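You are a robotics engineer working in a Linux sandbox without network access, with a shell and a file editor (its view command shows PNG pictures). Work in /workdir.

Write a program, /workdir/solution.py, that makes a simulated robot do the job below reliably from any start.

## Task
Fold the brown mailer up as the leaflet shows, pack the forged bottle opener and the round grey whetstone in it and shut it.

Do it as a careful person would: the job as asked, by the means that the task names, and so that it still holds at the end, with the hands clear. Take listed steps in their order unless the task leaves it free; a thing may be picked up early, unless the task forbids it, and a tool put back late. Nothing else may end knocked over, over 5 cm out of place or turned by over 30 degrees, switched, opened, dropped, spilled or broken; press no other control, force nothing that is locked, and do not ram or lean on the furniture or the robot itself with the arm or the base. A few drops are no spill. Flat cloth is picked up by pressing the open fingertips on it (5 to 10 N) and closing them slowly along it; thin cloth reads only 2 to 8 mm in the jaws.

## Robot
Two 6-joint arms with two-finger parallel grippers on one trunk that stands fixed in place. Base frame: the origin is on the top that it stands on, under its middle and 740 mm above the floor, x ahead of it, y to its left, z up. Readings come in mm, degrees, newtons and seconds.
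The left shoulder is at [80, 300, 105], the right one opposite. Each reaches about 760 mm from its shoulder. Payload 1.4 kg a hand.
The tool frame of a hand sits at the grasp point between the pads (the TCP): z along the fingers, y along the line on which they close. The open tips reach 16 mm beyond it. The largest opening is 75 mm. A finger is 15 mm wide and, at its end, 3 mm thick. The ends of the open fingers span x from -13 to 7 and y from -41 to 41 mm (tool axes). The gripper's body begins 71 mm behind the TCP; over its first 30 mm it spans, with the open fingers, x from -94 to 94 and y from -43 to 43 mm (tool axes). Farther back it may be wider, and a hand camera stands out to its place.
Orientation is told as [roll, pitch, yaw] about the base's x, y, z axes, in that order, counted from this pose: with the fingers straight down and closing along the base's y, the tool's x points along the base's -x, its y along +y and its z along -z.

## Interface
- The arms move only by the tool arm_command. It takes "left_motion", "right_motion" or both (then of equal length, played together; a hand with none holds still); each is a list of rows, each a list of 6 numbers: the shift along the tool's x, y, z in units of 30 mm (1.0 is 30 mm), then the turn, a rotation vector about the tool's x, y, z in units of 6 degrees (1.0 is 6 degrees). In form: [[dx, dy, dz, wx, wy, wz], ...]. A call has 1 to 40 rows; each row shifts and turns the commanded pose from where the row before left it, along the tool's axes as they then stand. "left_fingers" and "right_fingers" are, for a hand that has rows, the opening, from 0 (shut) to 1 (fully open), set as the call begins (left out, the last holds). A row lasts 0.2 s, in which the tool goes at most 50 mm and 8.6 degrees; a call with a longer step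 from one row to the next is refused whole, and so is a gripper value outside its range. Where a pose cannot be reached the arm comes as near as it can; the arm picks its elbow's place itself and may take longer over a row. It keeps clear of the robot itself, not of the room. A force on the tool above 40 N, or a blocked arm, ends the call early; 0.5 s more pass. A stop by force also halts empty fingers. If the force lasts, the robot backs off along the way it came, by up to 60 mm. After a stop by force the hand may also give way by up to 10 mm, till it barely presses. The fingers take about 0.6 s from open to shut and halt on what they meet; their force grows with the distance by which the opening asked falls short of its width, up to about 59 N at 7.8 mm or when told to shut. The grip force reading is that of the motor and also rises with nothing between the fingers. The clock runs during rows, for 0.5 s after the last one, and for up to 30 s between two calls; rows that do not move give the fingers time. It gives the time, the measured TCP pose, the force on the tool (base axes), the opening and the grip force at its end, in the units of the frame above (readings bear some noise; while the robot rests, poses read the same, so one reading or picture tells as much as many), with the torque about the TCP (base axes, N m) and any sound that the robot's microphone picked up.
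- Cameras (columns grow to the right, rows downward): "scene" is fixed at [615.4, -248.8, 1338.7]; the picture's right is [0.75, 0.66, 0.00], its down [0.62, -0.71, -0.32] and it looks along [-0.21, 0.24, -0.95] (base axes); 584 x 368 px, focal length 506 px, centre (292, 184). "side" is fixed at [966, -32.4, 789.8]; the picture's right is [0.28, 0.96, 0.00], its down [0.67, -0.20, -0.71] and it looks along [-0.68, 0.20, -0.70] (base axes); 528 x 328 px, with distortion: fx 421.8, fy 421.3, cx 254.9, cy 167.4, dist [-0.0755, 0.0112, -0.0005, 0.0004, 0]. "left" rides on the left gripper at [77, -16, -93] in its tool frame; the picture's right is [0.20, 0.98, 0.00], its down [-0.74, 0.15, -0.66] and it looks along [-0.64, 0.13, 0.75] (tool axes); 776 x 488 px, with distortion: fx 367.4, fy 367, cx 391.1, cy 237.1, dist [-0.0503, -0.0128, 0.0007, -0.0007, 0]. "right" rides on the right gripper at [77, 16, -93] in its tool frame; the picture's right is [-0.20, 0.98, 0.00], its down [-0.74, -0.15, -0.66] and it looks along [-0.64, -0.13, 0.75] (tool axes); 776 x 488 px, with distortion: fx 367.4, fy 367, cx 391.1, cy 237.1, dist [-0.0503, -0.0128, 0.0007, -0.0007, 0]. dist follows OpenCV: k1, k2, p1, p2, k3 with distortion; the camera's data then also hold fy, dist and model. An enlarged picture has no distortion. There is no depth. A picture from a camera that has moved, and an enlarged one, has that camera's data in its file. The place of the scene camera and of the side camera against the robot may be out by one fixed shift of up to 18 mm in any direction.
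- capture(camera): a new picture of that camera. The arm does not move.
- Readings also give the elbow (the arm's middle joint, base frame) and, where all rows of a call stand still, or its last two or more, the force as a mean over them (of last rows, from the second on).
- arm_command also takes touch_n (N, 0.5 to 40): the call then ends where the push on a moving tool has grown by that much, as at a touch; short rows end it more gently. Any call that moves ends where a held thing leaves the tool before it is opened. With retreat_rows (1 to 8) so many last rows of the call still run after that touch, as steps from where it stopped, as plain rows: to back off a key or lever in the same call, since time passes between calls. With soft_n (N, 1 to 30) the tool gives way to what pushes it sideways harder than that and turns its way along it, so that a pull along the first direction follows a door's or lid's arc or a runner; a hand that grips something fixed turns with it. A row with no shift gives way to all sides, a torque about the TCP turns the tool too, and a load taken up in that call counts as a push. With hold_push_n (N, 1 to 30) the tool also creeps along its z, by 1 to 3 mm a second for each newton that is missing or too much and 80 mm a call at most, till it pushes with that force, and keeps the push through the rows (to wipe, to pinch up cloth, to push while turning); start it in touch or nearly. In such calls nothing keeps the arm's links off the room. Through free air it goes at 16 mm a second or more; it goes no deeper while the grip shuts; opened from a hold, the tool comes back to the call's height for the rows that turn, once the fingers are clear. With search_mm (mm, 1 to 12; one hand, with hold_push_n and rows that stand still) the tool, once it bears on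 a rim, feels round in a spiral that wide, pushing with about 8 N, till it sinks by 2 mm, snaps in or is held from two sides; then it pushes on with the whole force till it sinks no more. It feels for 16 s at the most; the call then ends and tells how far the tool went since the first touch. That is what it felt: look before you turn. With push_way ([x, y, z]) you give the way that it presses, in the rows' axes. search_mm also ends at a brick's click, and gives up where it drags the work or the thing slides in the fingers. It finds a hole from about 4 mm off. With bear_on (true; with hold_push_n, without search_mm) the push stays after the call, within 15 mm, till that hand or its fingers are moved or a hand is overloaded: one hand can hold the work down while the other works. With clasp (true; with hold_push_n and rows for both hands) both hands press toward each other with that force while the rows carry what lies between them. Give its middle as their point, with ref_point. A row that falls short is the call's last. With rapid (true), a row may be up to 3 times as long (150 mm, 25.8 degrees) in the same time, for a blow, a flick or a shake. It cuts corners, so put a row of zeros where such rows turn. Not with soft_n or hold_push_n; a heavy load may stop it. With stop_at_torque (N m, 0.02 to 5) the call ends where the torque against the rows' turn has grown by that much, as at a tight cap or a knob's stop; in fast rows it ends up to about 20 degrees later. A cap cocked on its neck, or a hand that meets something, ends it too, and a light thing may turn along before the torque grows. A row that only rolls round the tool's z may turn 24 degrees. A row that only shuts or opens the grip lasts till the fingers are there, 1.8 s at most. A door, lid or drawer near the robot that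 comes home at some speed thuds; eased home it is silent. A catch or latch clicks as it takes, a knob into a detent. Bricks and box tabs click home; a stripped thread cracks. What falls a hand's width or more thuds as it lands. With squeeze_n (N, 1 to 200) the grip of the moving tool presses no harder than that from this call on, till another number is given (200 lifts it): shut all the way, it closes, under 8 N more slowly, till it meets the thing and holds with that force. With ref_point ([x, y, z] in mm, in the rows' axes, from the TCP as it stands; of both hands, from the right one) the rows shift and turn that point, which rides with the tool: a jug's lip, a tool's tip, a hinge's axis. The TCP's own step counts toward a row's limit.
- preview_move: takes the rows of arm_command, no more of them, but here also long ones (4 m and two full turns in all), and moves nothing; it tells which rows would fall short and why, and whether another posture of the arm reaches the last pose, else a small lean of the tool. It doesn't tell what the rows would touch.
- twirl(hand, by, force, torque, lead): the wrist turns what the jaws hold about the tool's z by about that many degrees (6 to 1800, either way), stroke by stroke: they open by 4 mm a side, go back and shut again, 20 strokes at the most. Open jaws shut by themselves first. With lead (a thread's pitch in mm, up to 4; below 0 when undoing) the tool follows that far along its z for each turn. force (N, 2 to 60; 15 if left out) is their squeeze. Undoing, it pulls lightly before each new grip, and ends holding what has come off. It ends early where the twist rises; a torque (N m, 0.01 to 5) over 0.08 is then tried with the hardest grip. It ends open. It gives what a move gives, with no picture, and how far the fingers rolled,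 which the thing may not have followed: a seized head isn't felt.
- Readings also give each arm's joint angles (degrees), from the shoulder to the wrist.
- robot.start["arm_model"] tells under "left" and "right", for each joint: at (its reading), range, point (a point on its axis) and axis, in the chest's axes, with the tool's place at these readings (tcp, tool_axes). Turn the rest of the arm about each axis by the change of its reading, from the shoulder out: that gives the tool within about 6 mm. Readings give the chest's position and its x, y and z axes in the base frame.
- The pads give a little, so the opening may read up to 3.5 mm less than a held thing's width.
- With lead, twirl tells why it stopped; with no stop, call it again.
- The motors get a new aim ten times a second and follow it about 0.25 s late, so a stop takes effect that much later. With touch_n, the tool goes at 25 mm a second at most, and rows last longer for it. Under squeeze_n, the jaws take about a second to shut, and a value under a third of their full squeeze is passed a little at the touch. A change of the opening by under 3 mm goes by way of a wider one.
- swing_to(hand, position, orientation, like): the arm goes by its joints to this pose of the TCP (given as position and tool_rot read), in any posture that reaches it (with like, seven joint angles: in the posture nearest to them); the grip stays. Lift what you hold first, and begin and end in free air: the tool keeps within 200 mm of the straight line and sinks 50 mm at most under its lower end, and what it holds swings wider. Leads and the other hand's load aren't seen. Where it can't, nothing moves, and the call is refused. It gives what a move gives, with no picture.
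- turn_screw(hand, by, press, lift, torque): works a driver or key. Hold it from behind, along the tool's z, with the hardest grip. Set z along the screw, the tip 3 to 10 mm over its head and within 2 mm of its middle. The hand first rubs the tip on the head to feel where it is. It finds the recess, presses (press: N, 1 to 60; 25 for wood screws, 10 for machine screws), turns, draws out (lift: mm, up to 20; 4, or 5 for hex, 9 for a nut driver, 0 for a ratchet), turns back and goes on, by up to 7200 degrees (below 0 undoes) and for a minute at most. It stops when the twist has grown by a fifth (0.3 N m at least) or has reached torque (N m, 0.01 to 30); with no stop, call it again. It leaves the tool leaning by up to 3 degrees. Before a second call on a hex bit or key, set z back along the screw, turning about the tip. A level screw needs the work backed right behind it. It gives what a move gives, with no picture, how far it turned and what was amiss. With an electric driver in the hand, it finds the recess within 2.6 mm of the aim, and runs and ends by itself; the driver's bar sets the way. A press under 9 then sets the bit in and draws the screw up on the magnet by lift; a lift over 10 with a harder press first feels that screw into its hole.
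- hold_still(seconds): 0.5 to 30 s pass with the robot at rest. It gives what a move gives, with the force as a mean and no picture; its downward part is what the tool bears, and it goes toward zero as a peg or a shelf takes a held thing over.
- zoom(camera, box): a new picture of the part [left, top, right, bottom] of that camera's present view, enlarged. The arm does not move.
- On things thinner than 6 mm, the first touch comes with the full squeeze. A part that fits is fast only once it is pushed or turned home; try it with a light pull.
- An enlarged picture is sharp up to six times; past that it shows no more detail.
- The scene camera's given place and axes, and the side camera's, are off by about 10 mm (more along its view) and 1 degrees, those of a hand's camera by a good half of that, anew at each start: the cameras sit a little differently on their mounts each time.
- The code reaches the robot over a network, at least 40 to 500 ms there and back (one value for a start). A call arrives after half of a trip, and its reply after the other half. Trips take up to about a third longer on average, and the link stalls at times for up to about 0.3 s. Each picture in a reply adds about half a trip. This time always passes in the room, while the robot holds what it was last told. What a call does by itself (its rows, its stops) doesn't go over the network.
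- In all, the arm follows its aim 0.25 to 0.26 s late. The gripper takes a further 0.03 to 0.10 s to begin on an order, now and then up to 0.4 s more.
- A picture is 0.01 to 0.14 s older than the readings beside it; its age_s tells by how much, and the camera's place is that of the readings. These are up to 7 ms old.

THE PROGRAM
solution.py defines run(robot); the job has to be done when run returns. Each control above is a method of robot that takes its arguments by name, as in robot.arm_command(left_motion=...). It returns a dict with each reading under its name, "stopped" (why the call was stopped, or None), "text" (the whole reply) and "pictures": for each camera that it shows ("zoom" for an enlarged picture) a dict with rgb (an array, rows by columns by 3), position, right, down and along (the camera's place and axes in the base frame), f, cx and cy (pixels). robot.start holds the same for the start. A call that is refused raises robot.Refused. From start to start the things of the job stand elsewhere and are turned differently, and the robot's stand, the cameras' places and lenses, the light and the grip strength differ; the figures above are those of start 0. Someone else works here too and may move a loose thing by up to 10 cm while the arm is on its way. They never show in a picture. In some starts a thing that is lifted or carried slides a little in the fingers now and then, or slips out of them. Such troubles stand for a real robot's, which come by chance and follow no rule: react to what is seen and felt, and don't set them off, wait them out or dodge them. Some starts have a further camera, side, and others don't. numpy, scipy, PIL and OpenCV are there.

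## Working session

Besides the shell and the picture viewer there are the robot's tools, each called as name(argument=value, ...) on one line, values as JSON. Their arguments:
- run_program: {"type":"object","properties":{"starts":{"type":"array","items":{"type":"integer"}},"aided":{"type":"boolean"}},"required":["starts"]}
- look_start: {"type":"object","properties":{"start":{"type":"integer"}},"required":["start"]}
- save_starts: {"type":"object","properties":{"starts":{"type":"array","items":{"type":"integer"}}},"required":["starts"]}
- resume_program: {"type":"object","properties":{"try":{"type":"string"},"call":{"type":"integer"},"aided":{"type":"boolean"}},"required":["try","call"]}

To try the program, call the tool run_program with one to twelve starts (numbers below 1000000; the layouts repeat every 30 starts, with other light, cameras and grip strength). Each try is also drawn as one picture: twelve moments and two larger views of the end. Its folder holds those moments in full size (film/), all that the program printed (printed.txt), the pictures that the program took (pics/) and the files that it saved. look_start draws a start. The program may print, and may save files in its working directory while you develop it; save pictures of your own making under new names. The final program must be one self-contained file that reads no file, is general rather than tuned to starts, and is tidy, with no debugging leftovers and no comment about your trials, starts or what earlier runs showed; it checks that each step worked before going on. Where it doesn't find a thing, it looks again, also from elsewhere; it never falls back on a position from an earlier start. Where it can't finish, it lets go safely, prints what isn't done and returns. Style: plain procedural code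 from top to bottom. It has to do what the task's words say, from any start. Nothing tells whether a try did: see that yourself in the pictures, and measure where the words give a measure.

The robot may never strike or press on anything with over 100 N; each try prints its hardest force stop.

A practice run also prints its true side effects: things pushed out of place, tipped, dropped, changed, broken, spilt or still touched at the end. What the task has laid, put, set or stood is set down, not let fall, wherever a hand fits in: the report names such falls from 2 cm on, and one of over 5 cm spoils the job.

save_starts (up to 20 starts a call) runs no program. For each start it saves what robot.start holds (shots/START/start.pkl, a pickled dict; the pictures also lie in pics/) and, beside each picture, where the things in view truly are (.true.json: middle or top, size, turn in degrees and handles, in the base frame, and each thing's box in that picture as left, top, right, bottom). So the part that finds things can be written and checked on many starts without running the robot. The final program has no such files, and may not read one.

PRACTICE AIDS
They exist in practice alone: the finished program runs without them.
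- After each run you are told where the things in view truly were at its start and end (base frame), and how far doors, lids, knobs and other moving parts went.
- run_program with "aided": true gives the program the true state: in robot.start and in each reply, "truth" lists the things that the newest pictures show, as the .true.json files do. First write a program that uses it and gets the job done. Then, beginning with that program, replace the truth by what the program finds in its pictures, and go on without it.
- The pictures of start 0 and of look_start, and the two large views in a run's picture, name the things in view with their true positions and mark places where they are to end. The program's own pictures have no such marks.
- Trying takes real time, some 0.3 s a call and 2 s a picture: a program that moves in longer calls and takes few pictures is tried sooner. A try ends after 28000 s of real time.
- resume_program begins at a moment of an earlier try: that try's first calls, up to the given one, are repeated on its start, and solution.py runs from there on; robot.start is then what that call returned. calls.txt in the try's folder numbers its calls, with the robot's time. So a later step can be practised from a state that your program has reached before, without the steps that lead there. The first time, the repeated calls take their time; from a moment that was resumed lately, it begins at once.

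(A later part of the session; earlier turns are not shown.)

```bash
cd /workdir; cat dev/find.py dev/job.py
```

```text
CARD_TINT = np.array([0.12, 0.17])


def robot_mask(pic, skip=None):
    """Where the robot stands in a picture."""
    limbs = [([10, 0, 0], [10, 0, 50], 55), ([10, 0, 0], [10, 0, 1000], 25)]
    for hand, s in SIDE.items():
        place, axes = forward(hand, joints_now(hand))
        foot, elbow, wrist = np.array([60, 300 * s, 0]), state["reply"][hand + "_elbow"], place - axes @ TOOL
        limbs += [(foot - [0, 70, 0], foot + [0, 70, 0], 45), (foot, foot + 130 * UP, 55), (foot + 105 * UP, elbow, 45)]
        if hand != skip:
            limbs += [(elbow, wrist, 55), (wrist, place - 80 * axes[:, 2], 75), (wrist, place, 45), (wrist, place + axes @ [87, 0, -105], 25)]
    mask = np.zeros(pic["rgb"].shape[:2], np.uint8)
    for a, b, radius in limbs:
        for (u, v), depth in zip(*project(pic, np.linspace(a, b, 24))):
            if depth > 100 and max(abs(u), abs(v)) < 3000:
                cv2.circle(mask, (int(u), int(v)), int(pic["f"] * radius / depth), 1, -1)
    return mask


def picture(camera):
    """A new picture with its camera in the base frame, and with a mask of the robot."""
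    if camera not in SIDE:
        pic = call("capture", camera=camera)["pictures"][camera]
        return {**pic, "mask": robot_mask(pic)}
    pic = tool_view(camera)
    place, axes = forward(camera, joints_now(camera) + offsets(camera))
    pic = {**moved(pic, axes, place, np.zeros(3)), "mask": finger_mask(pic, width(camera))}
    pic["mask"] |= robot_mask(pic, camera)
    return pic


def from_above(pic, centre, half, cell, height):
    """A picture laid out on a level plane round a place: its tints, and where they are valid."""
    steps = np.arange(-int(half / cell), int(half / cell) + 1) * cell
    x, y = np.meshgrid(centre[0] + steps, centre[1] + steps)
    points = np.stack([x, y, np.full(x.shape, height)], -1)
    uv, depth = project(pic, points)
    rows, columns = pic["mask"].shape
    valid = (depth > 30) & (uv[..., 0] > 1) & (uv[..., 0] < columns - 2) & (uv[..., 1] > 1) & (uv[..., 1] < rows - 2)
    valid &= np.linalg.norm(points - pic["position"], axis=-1) < 4 * pic["position"][2]
    uv = np.clip(uv, -10, 2000)
    return sample(tint(cv2.GaussianBlur(pic["rgb"], (0, 0), 0.7)), uv), valid & (sample(pic["mask"], uv) == 0)


def best_match(evidence, shape, centre, cell, yaws):
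    """The place, turn and score at which a stencil fits a map of evidence best."""
    middle, best = (len(shape) - 1) / 2, (-np.inf, None)
    for yaw in yaws:
        stencil = cv2.warpAffine(shape, cv2.getRotationMatrix2D((middle, middle), -float(yaw), 1), shape.shape)
        scores = cv2.matchTemplate(evidence.astype(np.float32), stencil, cv2.TM_CCORR)
        _, score, _, at = cv2.minMaxLoc(scores)
        if score > best[0]:
            best = score, np.r_[centre[:2] + (np.array(at) - (len(scores) - 1) / 2) * cell, yaw]
    return best[1], best[0] / np.abs(shape).sum()


def find_blank(pic, centre, reach, yaws):
    """The flat mailer's place and turn near a place, from its colour against the table, and how well it fits."""
    cell, half = 5.0, 300
    steps = np.arange(-half, half + 1, cell)
    grid = np.stack(np.meshgrid(steps, steps), -1)
    card = np.any([inside(name, grid, 1.0) for name in NAMES], 0).astype(np.uint8)
    shape = card * np.where(cv2.erode(card, np.ones((13, 13))), 0.3, 1.0) - (cv2.dilate(card, np.ones((13, 13))) - card)
    colour, valid = from_above(pic, centre, half + reach, cell, CARD)
    if valid.sum() < 300:
        return None, 0.0
    bright = valid & (colour[..., 0] > np.percentile(colour[valid, 0], 85) - 0.45)
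    counts = np.histogram2d(*colour[bright, 1:].T, bins=100, range=[[-0.3, 0.7]] * 2)[0]
    counts, (da, db) = cv2.GaussianBlur(counts, (0, 0), 2), np.round(CARD_TINT * 100).astype(int)
    pairs = counts[:-da, :-db] * counts[da:, db:]
    brown = np.array(np.unravel_index(pairs.argmax(), pairs.shape)) / 100 - 0.295 + CARD_TINT
    like = np.clip(3 - np.linalg.norm(colour[..., 1:] - brown, axis=-1) / 0.036, -1, 1)
    like[colour[..., 0] < np.median(colour[bright, 0]) - 0.8] = -0.3
    return best_match(like * valid, shape.astype(np.float32), np.array(centre, float), cell, yaws)


# The two things to pack.
OPENER, STONE = "bottle opener", "whetstone"


def ground_of(colour, valid):
    """Each cell's brightness and warmth against the table's, and which cells show table or card."""
    warmth = colour[..., 1] + colour[..., 2]
    bright = valid & (colour[..., 0] > np.percentile(colour[valid, 0], 80) - 0.4) & (colour[..., 1] > -0.1)
    counts = cv2.GaussianBlur(np.histogram(warmth[bright], 150, (-0.5, 1))[0].astype(np.float32)[None], (0, 0), 2)[0]
    peak = np.argmax((counts > 0.4 * counts.max()) & (counts >= np.roll(counts, -1)))
    warmth = warmth - (peak / 100 - 0.495)
    light = colour[..., 0] - np.median(colour[bright & (np.abs(warmth) < 0.05), 0])
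    return light, warmth


def find_thing(name, pic, centre, reach, cell, level=0.0):
    """A thing's place and turn near a place, and how well it fits: the opener is dark, the stone bluer than the table."""
    half = 85
    colour, valid = from_above(pic, centre, half + reach, cell, level + (8.5 if name == OPENER else 13))
    if valid.sum() * cell ** 2 < 8000:
        return None, 0.0
    light, warmth = ground_of(colour, valid)
    x, y = np.meshgrid(*[np.arange(-int(half / cell), int(half / cell) + 1) * cell] * 2)
    if name == OPENER:
        away = np.minimum(np.maximum(np.abs(x + 19) - 47, np.abs(y) - 8), np.abs(np.hypot(x - 45, y) - 17.5) - 3.5)
        evidence, gap, yaws = np.clip((-0.5 - light) / 0.2, -1, 1), 4, range(0, 360, 5)
        evidence[(evidence < 0) & ((warmth < -0.07) | (colour[..., 1] < -0.1))] = 0
    else:
        away, gap, yaws = np.hypot(x, y) - 26, 2, [0]
        evidence = np.clip((-0.06 - warmth) / 0.03, -1, 1) * (light > (-0.7 if reach < 200 else -0.2))
    within, around = away < 0, (away > gap) & (away < gap + 12)
    shape = (within / within.sum() - around / around.sum()).astype(np.float32)
    return best_match(evidence * valid, shape, np.array(centre, float), cell, yaws)


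def find_leaflet(pic):
    """The middle of the leaflet's lower edge, its turn, and how well it fits: rows of drawings on pale paper that leans back."""
    cell, reach, pad, centre, marks = 10.0, 80, 28, np.array([200.0, 0]), []
    drawings, margins = [(x, -1.3) for x in (-150, -120, -15, 15, 120, 150)], [(x, 2) for x in (-200, -68, 68, 200)]
    rows = [(-22, [(x, -1.5) for x in range(-180, 181, 60)])] + [(up, drawings + margins) for up in (42, 133, 218)]
    for up, row in rows + [(up, [(x, 0.5) for x in range(-180, 181, 60)]) for up in (8, 90, 176)]:
        colour, valid = from_above(pic, centre, (reach + pad) * cell, cell, max(up, 0) * 0.89)
        light, warmth = ground_of(colour, valid)
        paper = np.clip((light - 3 * warmth - 0.2) / 0.15, -1, 1) * valid
        marks += [(paper * weight, np.array([x, up * (0.45 if up > 0 else 1), 0])) for x, weight in row]
    best = None, 0.0
    for yaw in range(0, 360, 4):
        shifts = [pad + np.round(spin(UP, yaw)[:2] @ point / cell).astype(int) for _, point in marks]
        scores = sum(paper[j:j + 2 * reach + 1, i:i + 2 * reach + 1] for (paper, _), (i, j) in zip(marks, shifts))
        j, i = np.unravel_index(scores.argmax(), scores.shape)
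        best = max(best, (np.r_[centre + (np.array([i, j]) - reach) * cell, yaw], scores.max() / 70), key=lambda match: match[1])
    return best


# Where the mailer is folded (x, y, yaw), and where its middle is kept while it is turned there.
BENCH, TURNING_SPOT, MIDDLE = np.array([230.0, 4, -90]), np.array([236.0, 4]), np.array([0, 40.0, 0])
ALOFT = [0, -5, 62, 70, 90, 0]
HAND = {1: "right", -1: "left"}
TAG = {1: "+", -1: "-"}
X, Y = np.array([1.0, 0, 0]), np.array([0, 1.0, 0])


def to_box(point):
    centre, frame = box_frame()
    return frame.T @ (np.array(point, float) - centre)


def hand_goal(hand):
    """Where the fingertips were last sent, in the box's frame."""
    place, axes = forward(hand, state["goal"][hand] + offsets(hand))
    return to_box(place + axes @ TIP)


def wrapped(degrees):
    return (degrees + 180) % 360 - 180


def leaning(toward, tilt, camera):
    """Tool axes with the hand leaning that way from upright, and its camera on the given side."""
    return spin(np.cross(UP, toward), tilt) @ pointing(-UP, camera)


def posed(s, out, back, camera):
    """Tool axes of the hand on side s, leaning outward and toward the lid; its camera is outward (0) or in front (90)."""
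    lean = np.array([s * out, back, 1e-9])
    return leaning(lean * [1, 1, 0] + 1e-9 * X, np.hypot(out, back), spin(UP, -s * camera) @ X * s)


def facing(hand, place, tilt=12, roll=60):
    """Tool axes at a place for a hand that leans toward its own shoulder, its camera rolled aside."""
    back = unit((to_box([60, 300 * SIDE[hand], 0]) - place) * [1, 1, 0])
    return leaning(back, tilt, spin(UP, roll * SIDE[hand]) @ back)


def both(waypoints, step=20, turn=6, **options):
    """Moves several hands at once along straight lines."""
    play({hand: trace(hand, way, step, turn) for hand, way in waypoints.items()}, **options)


def grip(hand, opening, squeeze=200, rest=2):
    play({hand: []}, {hand: opening}, rest, squeeze_n=squeeze)


def lift(*hands, by=40):
    """Takes the strain out of the arms where they stand, then lifts the hands."""
    ways = {}
    for hand in hands:
        place, axes = hand_pose(hand)
        ways[hand] = [pose(place, axes, push=(0, 0, -4))] if state["extra"][hand].any() else []
        ways[hand] += [pose(place + 4 * UP, axes), pose(place + by * UP, axes)]
    both(ways, step=12)


def bear_down(spots, force):
    """Sets fingertips on the card: {hand: (place, axes)}."""
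    both({hand: [pose(place + 12 * UP, axes)] for hand, (place, axes) in spots.items()})
    both({hand: [pose(place - UP, axes), pose(place - UP, axes, push=-force * UP)] for hand, (place, axes) in spots.items()}, step=5)


def rise():
    """Takes both hands straight up, above all that stands on the table, and ahead of their shoulders."""
    ways = {}
    for hand in SIDE:
        place, axes = hand_pose(hand)
        back = facing(hand, place, 0, 0)[:, 0]
        ways[hand] = [pose([*place[:2], z], spin(np.cross(UP, back), tilt) @ axes) for z, tilt in ((140, 8), (220, 24), (320, 44))]
    both(ways, step=30)
    swing({hand: [ALOFT] for hand in SIDE})


def on_card(point, margin=14):
    ring = point[:2] + margin * np.array([(np.cos(a), np.sin(a)) for a in np.arange(12) * np.pi / 6] + [(0, 0)])
    return np.any([inside(name, ring, 0.1) for name in NAMES], 0).all()


def slide(grips, goal):
    """Slides the flat mailer toward (x, y, yaw) under one fingertip or two: {hand: point of the card}."""
    force, creep = 8.0, 1.2
    bear_down({hand: (p, facing(hand, p)) for hand, p in grips.items()}, force)
    middle, angle = np.mean(list(grips.values()), 0), wrapped(goal[2] - state["belief"][2])
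    shift = to_box([*goal[:2], 0] + spin(UP, goal[2]) @ middle) - middle
    count = int(max(np.linalg.norm(shift) / 14, abs(angle) / 4)) + 2
    ways = {}
    for hand, p in grips.items():
        path = [middle + t * shift + spin(UP, t * angle) @ (p - middle) - UP for t in np.linspace(0, creep, count + 1)]
        ways[hand] = [pose(b, facing(hand, b), push=force * (0.5 * unit(b - a + 1e-6) - UP)) for a, b in zip(path, path[1:])]
    both(ways, step=50, turn=30)
    lift(*grips)
    state["belief"][:3] = goal
    find_flat(grips)


def find_flat(hands):
    """Finds the flat mailer again near where it was thought to be, under these hands."""
    expected = state["belief"][:3].copy()
    for camera in ["scene", *hands]:
        found, _ = find_blank(picture(camera), expected, 130, expected[2] + np.arange(-40, 41, 2))
        if found is not None:
            state["belief"][:3] = found + (state["scene error"] if camera == "scene" else 0)
            doubt(12, 3)
            if any(look(hand, reaches=WIDE, share=0.55) for hand in hands):
                if camera == "scene":
                    state["scene error"] = state["belief"][:3] - found
                return
    raise Stuck("the mailer is not where it was expected")


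def hover(grips):
    """Brings hands over points of the flat card, looks, and shuts the fingers."""
    known = {hand: hand in state["calibrated"] for hand in grips}
    travel({hand: [pose(p + 45 * UP, facing(hand, p))] for hand, p in grips.items()}, {hand: 0 if known[hand] else 75 for hand in grips})
    state["calibrated"] |= {hand for hand in grips if not known[hand] and find_mount(hand)}
    if not any([look(hand, reaches=WIDE, share=0.55) for hand in grips]):
        find_flat(grips)
    if not all(known.values()):
        play({hand: [] for hand in grips}, {hand: 0 for hand in grips}, 2)


WIDE = (40, 24, 12, 6, 4, 3)


def spot_for(yaw):
    """The mailer's place when its middle is on the turning spot."""
    return np.r_[TURNING_SPOT - (spin(UP, yaw) @ MIDDLE)[:2], yaw]


def elbow_room(hand, point):
    """How freely a hand works at a point: neither too near the robot nor too far from it."""
    reach = np.linalg.norm(to_box([60, 300 * SIDE[hand], 0]) - point)
    return min(reach - 200, 520 - reach, np.linalg.norm(to_box([10, 0, 0]) - point) - 160, 60)


def place_mailer():
    """Slides the flat mailer in front of the robot and turns its lid away from it."""
    for _ in range(12):
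        miss = BENCH - state["belief"][:3]
        miss[2] = wrapped(miss[2])
        goal = spot_for(state["belief"][2])
        if np.linalg.norm(miss[:2]) < 14 and abs(miss[2]) < 4:
            return
        if np.linalg.norm(goal[:2] - state["belief"][:2]) > (35 if abs(miss[2]) > 20 else 65):
            options = [(hand, np.array([x, y, CARD])) for hand in SIDE for x in (-75, 0, 75) for y in (-85, -20, 40, 90, 160)]
            hand, point = max(options, key=lambda option: elbow_room(*option) - np.linalg.norm(option[1] - MIDDLE) / 4)
            grips = {hand: point}
            swing({other: [ALOFT] for other in SIDE if other != hand})
        elif abs(miss[2]) > 20:
            stroke = miss[2] / np.ceil((abs(miss[2]) - 8) / 55)
            across = spin(UP, 90 - 0.58 * stroke - state["belief"][2]) @ X * 125
            middles = sorted((np.array([x, y, CARD]) for x in range(-40, 41, 5) for y in range(-10, 81, 5)), key=lambda p: np.linalg.norm(p - MIDDLE))
            middle = next(p for p in middles if on_card(p + across) and on_card(p - across))
            grips, goal = {"left": middle + across, "right": middle - across}, spot_for(state["belief"][2] + stroke)
        else:
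            grips, goal = {HAND[s]: np.array([128.0 * s, 35, CARD]) for s in HAND}, BENCH
        hover(grips)
        slide(grips, goal)
        say("slid")
    raise Stuck("the mailer would not slide into place")


def fold(name):
    return state["folds"].get(name, 0.0)


def on_panel(name, folds, x, y, off=0.0):
    """The point that lies that far off a panel's outer face, and the panel's axes, at these folds."""
    turns, shifts = panel_frames({**state["folds"], **folds})
    i = NAMES.index(name)
    return turns[i] @ [x, y, -off] + shifts[i], turns[i]


def prise():
    """Lifts the front wall off the table: one finger pins the base, the other holds the wall's edge by friction."""
    hand, flat, length, peak = "right", leaning(X, 12, X), 58.6, 58
    side = np.sign(flat[1, 1])

    def rolled(roll, opening, back=0, force=0):
        axes = spin(-X, roll) @ flat
        return pose([45, inset - 52.5, CARD - 1] - back * axes[:, 2], axes, TIP + side * opening / 2 * Y, -force * UP)

    def edge(angle):
        run, rise = inset + length * np.cos(np.radians(angle)), length * np.sin(np.radians(angle))
        return np.hypot(run, rise), np.degrees(np.arctan2(rise, run))

    for attempt in range(3):
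        angle = max(fold("front"), 0)
        if angle >= 24:
            break
        inset = np.sqrt(70.5 ** 2 - (length * np.sin(np.radians(angle))) ** 2) - length * np.cos(np.radians(angle))
        (span, slope), (end_span, end_slope) = edge(angle), edge(peak)
        start = max(slope - 10, min(slope / 3, 3) - 4)
        end, narrow = start + end_slope - slope, np.cos(np.radians(slope - start))
        if attempt == 0:
            travel({hand: [rolled(start, 75, 70), rolled(start, 75, 25)]}, {hand: 75})
            look(hand, {"front": 8})
        move(hand, [rolled(start, 75, 25), rolled(start, 75, 8)], step=10)
        look(hand, {"front": 8})
        move(hand, [rolled(start, 75), rolled(start, 75, 0, 10)], step=5)
        say("  landed %.1f" % start, hand)
        move(hand, [rolled(start, span * narrow, 0, 10)], 45, rest=6, squeeze_n=11)
        say("  pinched %.1f" % (span * narrow), hand)
        move(hand, [rolled(start, span * narrow, 0, 20)], rest=1)
        for k in (0.25, 0.5, 0.75, 1):
            move(hand, [rolled(start + k * (end - start), (span + k * k * (end_span - span)) * narrow, 0, 20)], turn=3.5)
            say("  rolled %.1f" % (end_span * narrow), hand)
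        move(hand, [rolled(end, 75, 0, 15)], 75, rest=1, squeeze_n=200)
        move(hand, [rolled(end, 75, -1, 3), rolled(end - 10, 75, 25)], step=10)
        doubt(2, 1)
        state["folds"]["front"] = max(fold("front"), 14)
        look(hand, {"front": 12})
    say("prised", hand)
```

```bash
cd /workdir; cat dev/carry.py dev/dbg.py dev/build.py dev/e29.py
```

```text
# For each thing: the jaws' opening round it, the widths at which they hold it, and half its length.
JAWS = {OPENER: (40, 11, 25), STONE: (75, 48, 59)}
EXTENT = {OPENER: 67, STONE: 28}


def foot(hand):
    return np.array([60.0, 300 * SIDE[hand]])


def bearing(way):
    return np.degrees(np.arctan2(way[1], way[0]))


def heading_to(degrees):
    return np.array([np.cos(np.radians(degrees)), np.sin(np.radians(degrees))])


def from_box(x, y):
    centre, frame = box_frame()
    return (centre + frame @ [x, y, 0])[:2]


def on_table(stance, up=0.0, push=0.0):
    """The waypoint of a stance: the fingertips' x, y, z in the base frame, the heading toward which the hand leans
    and has its camera, that lean, and its lean aside."""
    x, y, z, heading, tilt, side = stance
    toward = spin(UP, heading - state["belief"][2]) @ X
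    return pose(to_box([x, y, z + up]), spin(toward, side) @ leaning(toward, tilt, toward), push=-push * UP)


def across(hand, start, end):
    """Waypoints from one stance to another that keep clear of the arm's own foot."""
    ends = np.array([start, end], float)
    ends[:, :2] -= foot(hand)
    ends[:, 3] = [wrapped(stance[3] - bearing(-stance[:2])) for stance in ends]
    least, way = min(*np.linalg.norm(ends[:, :2], axis=1), 260), []
    for t in np.linspace(0, 1, 7)[1:]:
        stance = ends[0] + t * (ends[1] - ends[0])
        stance[3] += bearing(-stance[:2])
        stance[:2] = foot(hand) + stance[:2] * max(1, least / np.linalg.norm(stance[:2]))
        way.append(on_table(stance))
    return way


def body_room(hand, waypoint):
    """Roughly how far a hand keeps from the robot's post and feet."""
    place, axes = forward(hand, solve(hand, waypoint)[0])
    corners = [[x, y, z] for x, half, z in ((0, 25, 16), (-50, 35, -35), (-94, 43, -80), (104, 25, -105), (-44, 35, -190)) for y in (-half, half)]
    points = place + corners @ axes.T
    post = np.linalg.norm(points[:, :2] - [10, 0], axis=1) - np.where(points[:, 2] < 70, 62, 30)
    feet = [np.linalg.norm(np.maximum(np.abs(points[:, :2] - foot(h)) - [0, 45] * (points[:, 2:] < 50), 0), axis=1) - 75 for h in SIDE]
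    return min(post.min(), np.min(feet))


def way_is_clear(hand, waypoints):
    """Asks the robot whether the arm gets through these waypoints without meeting itself."""
    goals = [solve(hand, waypoint) for waypoint in waypoints]
    if min(room for _, _, room in goals) < 1:
        return False
    rows, (p, r), q = [], state["aim"][hand], state["goal"][hand]
    for goal, _, _ in goals:
        count = min(int(np.abs(goal - q).max() / 8) + 1, 40 // len(goals))
        for t in np.arange(1, count + 1) / count:
            p1, r1 = forward(hand, q + t * (goal - q))
            rows.append([float(v) for v in np.r_[r.T @ (p1 - p) / 30, turn_of(r.T @ r1) / 6]])
            p, r = p1, r1
        q = goal
    return "fall short" not in call("preview_move", **{hand + "_motion": rows})["text"]


def lookouts():
    """Pictures of the table from ever more places; the arms move only when one more is asked for."""
    fixed = [camera for camera in ("scene", "side") if camera in state["robot"].start["pictures"]]
    yield from map(picture, fixed)
    swing({hand: [ALOFT] for hand in SIDE}, dict.fromkeys(SIDE, 75))
    yield from map(picture, fixed)
    for hand in SIDE:
        for turn, roll in ((0, 105), (35, 105), (35, -105), (0, -105)):
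            swing({hand: [np.add(ALOFT, [turn, 0, 0, 12, 0, roll])]})
            pictures = [picture(hand)] + [picture("scene")] * (turn > 0 and roll > 0)
            swing({hand: [ALOFT]})
            yield from pictures


def search(name):
    """Looks for a thing all over the table, but not where a closer look has shown that it isn't."""
    best = None, 0.5
    for pic in lookouts():
        for place in state["not at"][name]:
            (u, v), depth = project(pic, [*place[:2], 8])
            if depth > 100:
                cv2.circle(pic["mask"], (int(u), int(v)), int(40 * pic["f"] / depth), 1, -1)
        best = max(best, find_thing(name, pic, np.array([300.0, 0]), 720, 4.0), key=lambda match: match[1])
        print("   search", name, best)
        if best[1] > 0.64:
            break
    if best[0] is None:
        raise Stuck("the %s is nowhere to be seen" % name)
    state["things"][name] = best[0]


def grasps(name, hands):
    """Ways to take a thing, the best first: hand, shift along the opener, turn against the thing, lean and lean aside."""
    x, y, yaw = state["things"][name]
    rated = []
    for hand in hands:
        home = bearing(foot(hand) - [x, y]) - yaw
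        if name == STONE:
            ways = [(0, home + turn, 0) for turn in (0, -25, 25, -50, 50, -80, 80)]
        else:
            ways = [(shift, turn, side) for shift in (8, -15, -35) for turn in (0, 180) for side in (0, -10, 10, -20, 20, -30, 30)]
        for shift, turn, side in ways:
            for tilt in (25, 17, 32, 8, 37, 42, 46, -4):
                grasp = hand, shift, turn, tilt, side
                stations = [on_table(stance_for(state["things"][name], grasp), up) for up in (0, 25)]
                room = min(solve(hand, waypoint)[2] for waypoint in stations)
                if room > 2:
                    cost = abs(tilt - 25) + 1.5 * abs(side) + abs(shift - 8) / 2 + abs(wrapped(turn - home)) / 20
                    rated.append((cost - 2 * min(room, 10) - 1.5 * min(body_room(hand, stations[0]), 30), grasp))
    return [grasp for _, grasp in sorted(rated)]


def stance_for(thing, grasp):
    """The stance of a grasp on a thing that lies at (x, y, yaw)."""
    _, shift, turn, tilt, side = grasp
    place = thing[:2] + heading_to(thing[2]) * shift - heading_to(thing[2] + turn) * 4
    return np.r_[place, max(2, tilt - 37), thing[2] + turn, tilt, side]


def overlook(hand, stance):
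    """A stance above another, from which the camera looks down on its place."""
    above = np.r_[stance[:2], 50, stance[3], min(stance[4], 17), stance[5]]
    for _ in range(30):
        if solve(hand, on_table(above))[2] > 4:
            return above
        above[:2] += 8 * unit(foot(hand) - above[:2])
    return stance + [0, 0, 23, 0, 0, 0]


def gate(hand, z=88):
    """The stance beside the folded tray through which a hand comes and goes."""
    s = -SIDE[hand]
    return np.r_[from_box(215 * s, 15), z, state["belief"][2] + 90 - 100 * s, 22, 0]


def take(name, hands, tray):
    """Looks at a thing from near by, grips it and lifts it a little. Gives the grasp and the stance, or None."""
    for hand in hands:
        if tray:
            travel({hand: [on_table(gate(hand))]})
        grip(hand, JAWS[name][0] + 8, rest=0)
        for grasp in grasps(name, [hand])[:25]:
            stance = stance_for(state["things"][name], grasp)
            above = overlook(hand, stance)
            way = across(hand, gate(hand), above) if tray else [on_table(above)]
            if way_is_clear(hand, way + [on_table(stance, 20), on_table(stance)]):
                break
        else:
            continue
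        print("   grasp", name, grasp)
        travel({hand: way}, {hand: JAWS[name][0]})
        expected = state["things"].pop(name)
        found, score = find_thing(name, picture(hand), expected[:2], 150, 2.0)
        print("   near", found, score, expected)
        if score < 0.45:
            state["not at"][name].append(expected)
        else:
            found[2] = found[2] if name == OPENER else expected[2]
            state["things"][name] = found
            stance = stance_for(found, grasp)
            down = [on_table(stance, 20), on_table(stance)]
            if np.linalg.norm(found[:2] - expected[:2]) < 55 and abs(wrapped(found[2] - expected[2])) < 25 and way_is_clear(hand, down):
                move(hand, down, step=10)
                grip(hand, 0)
                if JAWS[name][1] < width(hand) < JAWS[name][2]:
                    state["carrying"] = name
                    move(hand, [on_table(stance, 25)], step=10); say("lifted", hand)
                    return grasp, stance + [0, 0, 25, 0, 0, 0]
                grip(hand, JAWS[name][0])
                move(hand, [on_table(stance, 25), on_table(above)])
        travel({hand: way[-2::-1] + [on_table(gate(hand))]}) if tray else swing({hand: [ALOFT]})
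        return None
    raise Stuck("the %s is out of reach" % name)


def set_down(name, hand, stance, up):
    """Lowers the thing in the hand till it rests, lets go and lifts the hand that far."""
    if width(hand) < JAWS[name][1]:
        raise Stuck("the %s slipped out of the fingers" % name)
    move(hand, [on_table(stance, 10), on_table(stance), on_table(stance, 0, 2)], step=9); say("down", hand)
    state["carrying"] = None
    move(hand, [on_table(stance, 1)], width(hand) + 11, rest=2)
    move(hand, [on_table(stance, up)], step=15)


def ground_map(pictures):
    """Places on a grid, and how far each is from the table's edge and from whatever stands on the table."""
    cell, centre = 10.0, np.array([300.0, 0])
    seen = ground = 0
    for pic in pictures:
        colour, valid = from_above(pic, centre, 800, cell, 0)
        light, warmth = ground_of(colour, valid)
        seen = seen + valid.astype(np.float32)
        ground = ground + (valid & (warmth > -0.05) & (warmth < 0.4) & (np.abs(light) < 0.4) & (colour[..., 1] > -0.05)).astype(np.float32)
    share = sum(weight * cv2.GaussianBlur(ground, (0, 0), blur) for weight, blur in ((1, 2), (0.05, 8)))
    share /= sum(weight * cv2.GaussianBlur(seen, (0, 0), blur) for weight, blur in ((1, 2), (0.05, 8))) + 0.002
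    steps = np.arange(-800, 801, cell)
    grid = centre + np.stack(np.meshgrid(steps, steps), -1)
    free = share > 0.62
    for place in [[10, 0], *map(foot, SIDE), *state["things"].values()]:
        free |= np.linalg.norm(grid - place[:2], axis=-1) < 65
    return grid, cv2.distanceTransform(free.astype(np.uint8), cv2.DIST_L2, 5) * cell


def card_room(places):
    """How far places are from where the flat mailer lies, slides and turns."""
    start, end = state["belief"][:3], spot_for(state["belief"][2])
    rim = EDGES[1][::6] @ spin(UP, start[2])[:2, :2].T
    room = np.linalg.norm(places - TURNING_SPOT, axis=-1) - 250
    for t in np.linspace(0, 1, 6):
        room = np.minimum(room, cKDTree(rim + start[:2] + t * (end - start)[:2]).query(places)[0])
    return room


def parking(name, hand, grid, room):
    """Places for a thing that is in the way, the best first, each with the room that it leaves."""
    reach = np.linalg.norm(grid - foot(hand), axis=-1)
    other = state["things"].get(STONE if name == OPENER else OPENER, [9e3, 0])
    room = np.min([room - 70, card_room(grid) - EXTENT[name], np.linalg.norm(grid - other[:2], axis=-1) - 110, (reach - 190) / 2, 570 - reach,
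                   np.linalg.norm(grid - [10, 0], axis=-1) - 120, grid[..., 1] * SIDE[hand] - 80], 0)
    merit = np.minimum(room, 45) - np.linalg.norm(grid - state["things"][name][:2], axis=-1) / 40
    return [(grid.reshape(-1, 2)[i], room.flat[i]) for i in np.argsort(-merit, None)[:40:4]]


def in_the_way(name):
    x, y, yaw = state["things"][name]
    return card_room(np.array([x, y]) + np.outer([-1, 0, 1], heading_to(yaw)) * (EXTENT[name] - 22)).min() < 22


def park(name, ground):
    """Moves a thing out of the mailer's way."""
    places = {hand: parking(name, hand, *ground) for hand in SIDE}
    taken = take(name, sorted(SIDE, key=lambda hand: -min(places[hand][0][1], 15) + np.linalg.norm(foot(hand) - state["things"][name][:2]) / 100), False)
    if taken:
        grasp, start = taken
        hand = grasp[0]
        for place, turn in ((place, turn) for place, _ in places[hand] for turn in (0, 40, -40, 80, -80)):
            thing = np.r_[place, bearing(foot(hand) - place) + turn - grasp[2]]
            end = stance_for(thing, grasp)
            way = across(hand, start, end + [0, 0, 30, 0, 0, 0])
            if body_room(hand, on_table(end)) > 10 and way_is_clear(hand, way + [on_table(end)]):
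                move(hand, way, step=25)
                state["things"][name] = thing
                break
        else:
            end = start - [0, 0, 25, 0, 0, 0]
        set_down(name, hand, end, 35)
        swing({hand: [ALOFT]})


# ---- development only ----
import builtins, pickle, copy, base64, zlib, time as _time
np.set_printoptions(precision=1, suppress=True, linewidth=220)
_LOG = open('log.txt', 'w'); _D = {'n': 0, 'log': [], 'truth': {}, 'looks': 0}
def print(*a): builtins.print(*a, file=_LOG, flush=True)
def _note(r):
    for t in r.get('truth') or []: _D['truth'][t['name'].replace('brown mailer ', '')] = dict(t, n=_D['n'])
_call = call
def call(name, **a):
    r = _call(name, **a); _D['n'] += 1; _note(r)
    rem = [l for l in r['text'].split('\n') if l and not l.startswith(('time', 'left_', 'right_', 'chest', 'left joints', 'right joints'))] if name == 'arm_command' else []
    if rem: print('   REMARK', _D['n'], rem)
    _D['log'].append([_D['n'], name, {k: v for k, v in r.items() if k != 'pictures'}, snap()])
    if len(_D['log']) % 10 == 0: dump()
    return r
def snap(): return copy.deepcopy({k: v for k, v in state.items() if k != 'robot'} | {'reply': {k: v for k, v in state['reply'].items() if k not in ('pictures', 'truth', 'arm_model')}})
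def dump(): pickle.dump(_D['log'], open('log.pkl', 'wb'))
TN = {'front wall': 'front', 'back wall': 'back', 'lid': 'lid', 'tuck flap': 'tuck'}
for _s, _t in (('right', '+'), ('left', '-')):
    for _a, _b in (('outer wall', 'outer'), ('wall top', 'top'), ('inner wall', 'inner'), ('front ear', 'front ear'), ('back ear', 'back ear'), ('lid wing', 'wing')):
        TN[_s + ' ' + _a] = _b + _t
def true_folds(): return {TN[k]: t['now'] for k, t in _D['truth'].items() if k in TN}
def true_box(): b = _D['truth']['brown mailer']; return np.array([*b['centre'][:2], b['yaw']])
def say(tag='', *hands):
    out = [tag, '#%d' % _D['n'], 't%.0f' % state['reply']['time']]
    for h in hands:
        p, r = hand_pose(h); out += [h[0].upper(), p.round().astype(int), 'w%.0f' % width(h), 'off', (p - hand_goal(h)).round().astype(int)]
    if 'brown mailer' in _D['truth']:
        b = _D['truth']['brown mailer']
        out += ['| box', true_box().astype(int), b['centre'][2], b['tilt'], ' '.join('%s%s=%.0f' % ('' if t['n'] == _D['n'] else '~', TN[k].replace('front ear', 'fe').replace('back ear', 'be'), t['now']) for k, t in _D['truth'].items() if k in TN and abs(t['now']) > 0.9)]
    print(*out)
def mark(name): _D['log'][-1][3] = snap(); print('MARK', name, _D['n']); dump()
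def restore(robot, blob):
    _D['n'], s, _D['truth'] = pickle.loads(zlib.decompress(base64.b64decode(blob))); state.update(s); state['robot'] = robot
_look = look
def look(hand, *a, **k):
    fit = _look(hand, *a, **k)
    _D['log'][-1][3] = snap()
    if fit is None: print('   look', hand, _D['n'], 'FAILED'); return None
    im = fit['camera']['rgb'][:, :, ::-1].copy()
    for u, g in zip(*fit['marks']): cv2.circle(im, (int(round(u[0] * 16)), int(round(u[1] * 16))), 18, (0, 255, 0) if g else (0, 0, 255), -1, cv2.LINE_AA, 4)
    cv2.putText(im, '%d %s' % (_D['n'], hand), (5, 24), 0, 0.8, (0, 255, 255), 2); cv2.imwrite('fit_%03d.jpg' % _D['n'], im)
    loose = (a[0] if a else k.get('loose')) or {}
    print('   look', hand, _D['n'], 'good', fit['good'], '%.2f' % fit['share'], 'chg', fit['change'][:6], 'box', state['belief'][:3], 'dq', offsets(hand), ' '.join('%s=%.0f(%.0f)' % (n, fit['folds'][n], s) for n, s in zip(loose, fit['sd'][6:])))
    return fit
def shot(*a, **k): pass
def force(h):
    q = joints_now(h); dq = state['goal'][h] + state['extra'][h] - q
    return box_frame()[1].T @ np.linalg.lstsq(np.degrees(jacobian(h, q, TIP)[:3]).T[:5] / STIFFNESS[:5, None], np.radians(dq)[:5], rcond=None)[0]
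def fine(t):
    F = true_folds()
    if 'top' + t in F: print('       ', ' '.join('%s=%.1f' % (k, F[k + t]) for k in ('outer', 'top', 'inner')), 'grip', state['reply'][HAND[1 if t == '+' else -1] + '_grip_force'], state['reply'][HAND[1 if t == '+' else -1] + '_width'])
"""build.py EXPERIMENT [RUN:CALL|RUN:MARK ...]: assembles a development solution.py"""
import sys,base64,zlib,os,pickle,glob,re
parts=['model','fit','arm','see']+[p for p in('find','job','fold','carry','pack') if os.path.exists(f'/workdir/dev/{p}.py')]+['dbg',sys.argv[1]]
s=''.join(open(f'/workdir/dev/{p}.py').read() for p in parts); B=[]
for a in sys.argv[2:]:
    r,c=a.split(':')
    for d in sorted(glob.glob(f'/workdir/runs/{int(r):03d}_*' if r.isdigit() else '/workdir/runs/'+r)):
        m=[c] if c.isdigit() else re.findall(r'MARK %s (\d+)'%c,open(d+'/log.txt').read())
        if not m: continue
        L=[l for l in pickle.load(open(d+'/log.pkl','rb')) if l[0]<=int(m[-1])]; T={}
        for l in L:
            for t in l[2].get('truth') or []: T[t['name'].replace('brown mailer ','')]=dict(t,n=l[0])
        R=L[-1][3]['reply']; print(os.path.basename(d),'call',L[-1][0],L[-1][1])
        B.append((list(map(float,[*R['left_elbow'],*R['right_elbow'],*R['left_position'],*R['right_position']])),base64.b64encode(zlib.compress(pickle.dumps((L[-1][0],L[-1][3],T)))).decode()))
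s+='\nBLOB=%r\n'%B
s+='''
def run(robot):
    try:
        if BLOB:
            R=robot.start; k=np.r_[R['left_elbow'],R['right_elbow'],R['left_position'],R['right_position']] if 'left_elbow' in R else 0
            restore(robot,min(BLOB,key=lambda b:np.abs(np.array(b[0])-k).sum())[1])
        else: begin(robot); _note(robot.start)
        trial()
    except Exception:
        import traceback; print(traceback.format_exc()[-700:])
    dump()
'''
open('/workdir/solution.py','w').write(s)
def truth_things():
    for n,k in ((OPENER,'forged bottle opener'),(STONE,'round grey whetstone')):
        t=_D['truth'].get(k)
        if t: state['things'][n]=np.array([*t['centre'][:2],t['yaw']])
def keep(h,tag):
    pic=picture(h); truth_things(); pickle.dump((tag,h,{k:v for k,v in pic.items()},dict(state['things']),width(h)),open('view_%03d.pkl'%_D['n'],'wb'))
def trial():
    state['things']={}
    state['belief'][:3]=true_box(); state['spread'][:3,:3]=np.diag([12,12,3])**2
    rise(); 
    pic=picture('scene'); truth_things(); pickle.dump(('scene','scene',dict(pic),dict(state['things']),0),open('view_%03d.pkl'%_D['n'],'wb'))
    for hand in SIDE:
        options=[np.array([x,y,CARD]) for x in (-75,0,75) for y in (-85,-20,40,90,160)]
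        p=max(options,key=lambda p:elbow_room(hand,p)-np.linalg.norm(p-MIDDLE)/4)
        if elbow_room(hand,p)>0:
            hover({hand:p}); swing({hand:[ALOFT]})
    print(state['calibrated'])
    for name in (OPENER,STONE):
        G=grasps(name,SIDE); n=0
        for g in G[:40]:
            n+=1
            if way_is_clear(g[0],[grasp_pose(name,g,z) for z in (25,0)]): break
        else: print('no grasp',name,len(G)); continue
        h=g[0]; print(name,state['things'][name],'grasp',n,h,np.round(g[1:]),'room',round(body_room(h,grasp_pose(name,g,0))))
        v=viewpoint(h,state['things'][name])
        if solve(h,v)[2]>0 and way_is_clear(h,[v]): travel({h:[v]},{h:75}); keep(h,name+' far')
        else: print('no viewpoint')
        travel({h:[grasp_pose(name,g,25)]},{h:75}); keep(h,name+' near')
        move(h,[grasp_pose(name,g,25)],JAWS[name][0]); move(h,[grasp_pose(name,g,0)],step=8); say('down',h)
        grip(h,0); move(h,[grasp_pose(name,g,25)],step=8); say('up',h); before=dict(state['things']); keep(h,name+' held'); print(_D['truth'].get('forged bottle opener' if name==OPENER else 'round grey whetstone'))
        state['things']=before
        move(h,[grasp_pose(name,g,0)],step=8); grip(h,JAWS[name][0]); move(h,[grasp_pose(name,g,25)],step=12); swing({h:[ALOFT]})
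```

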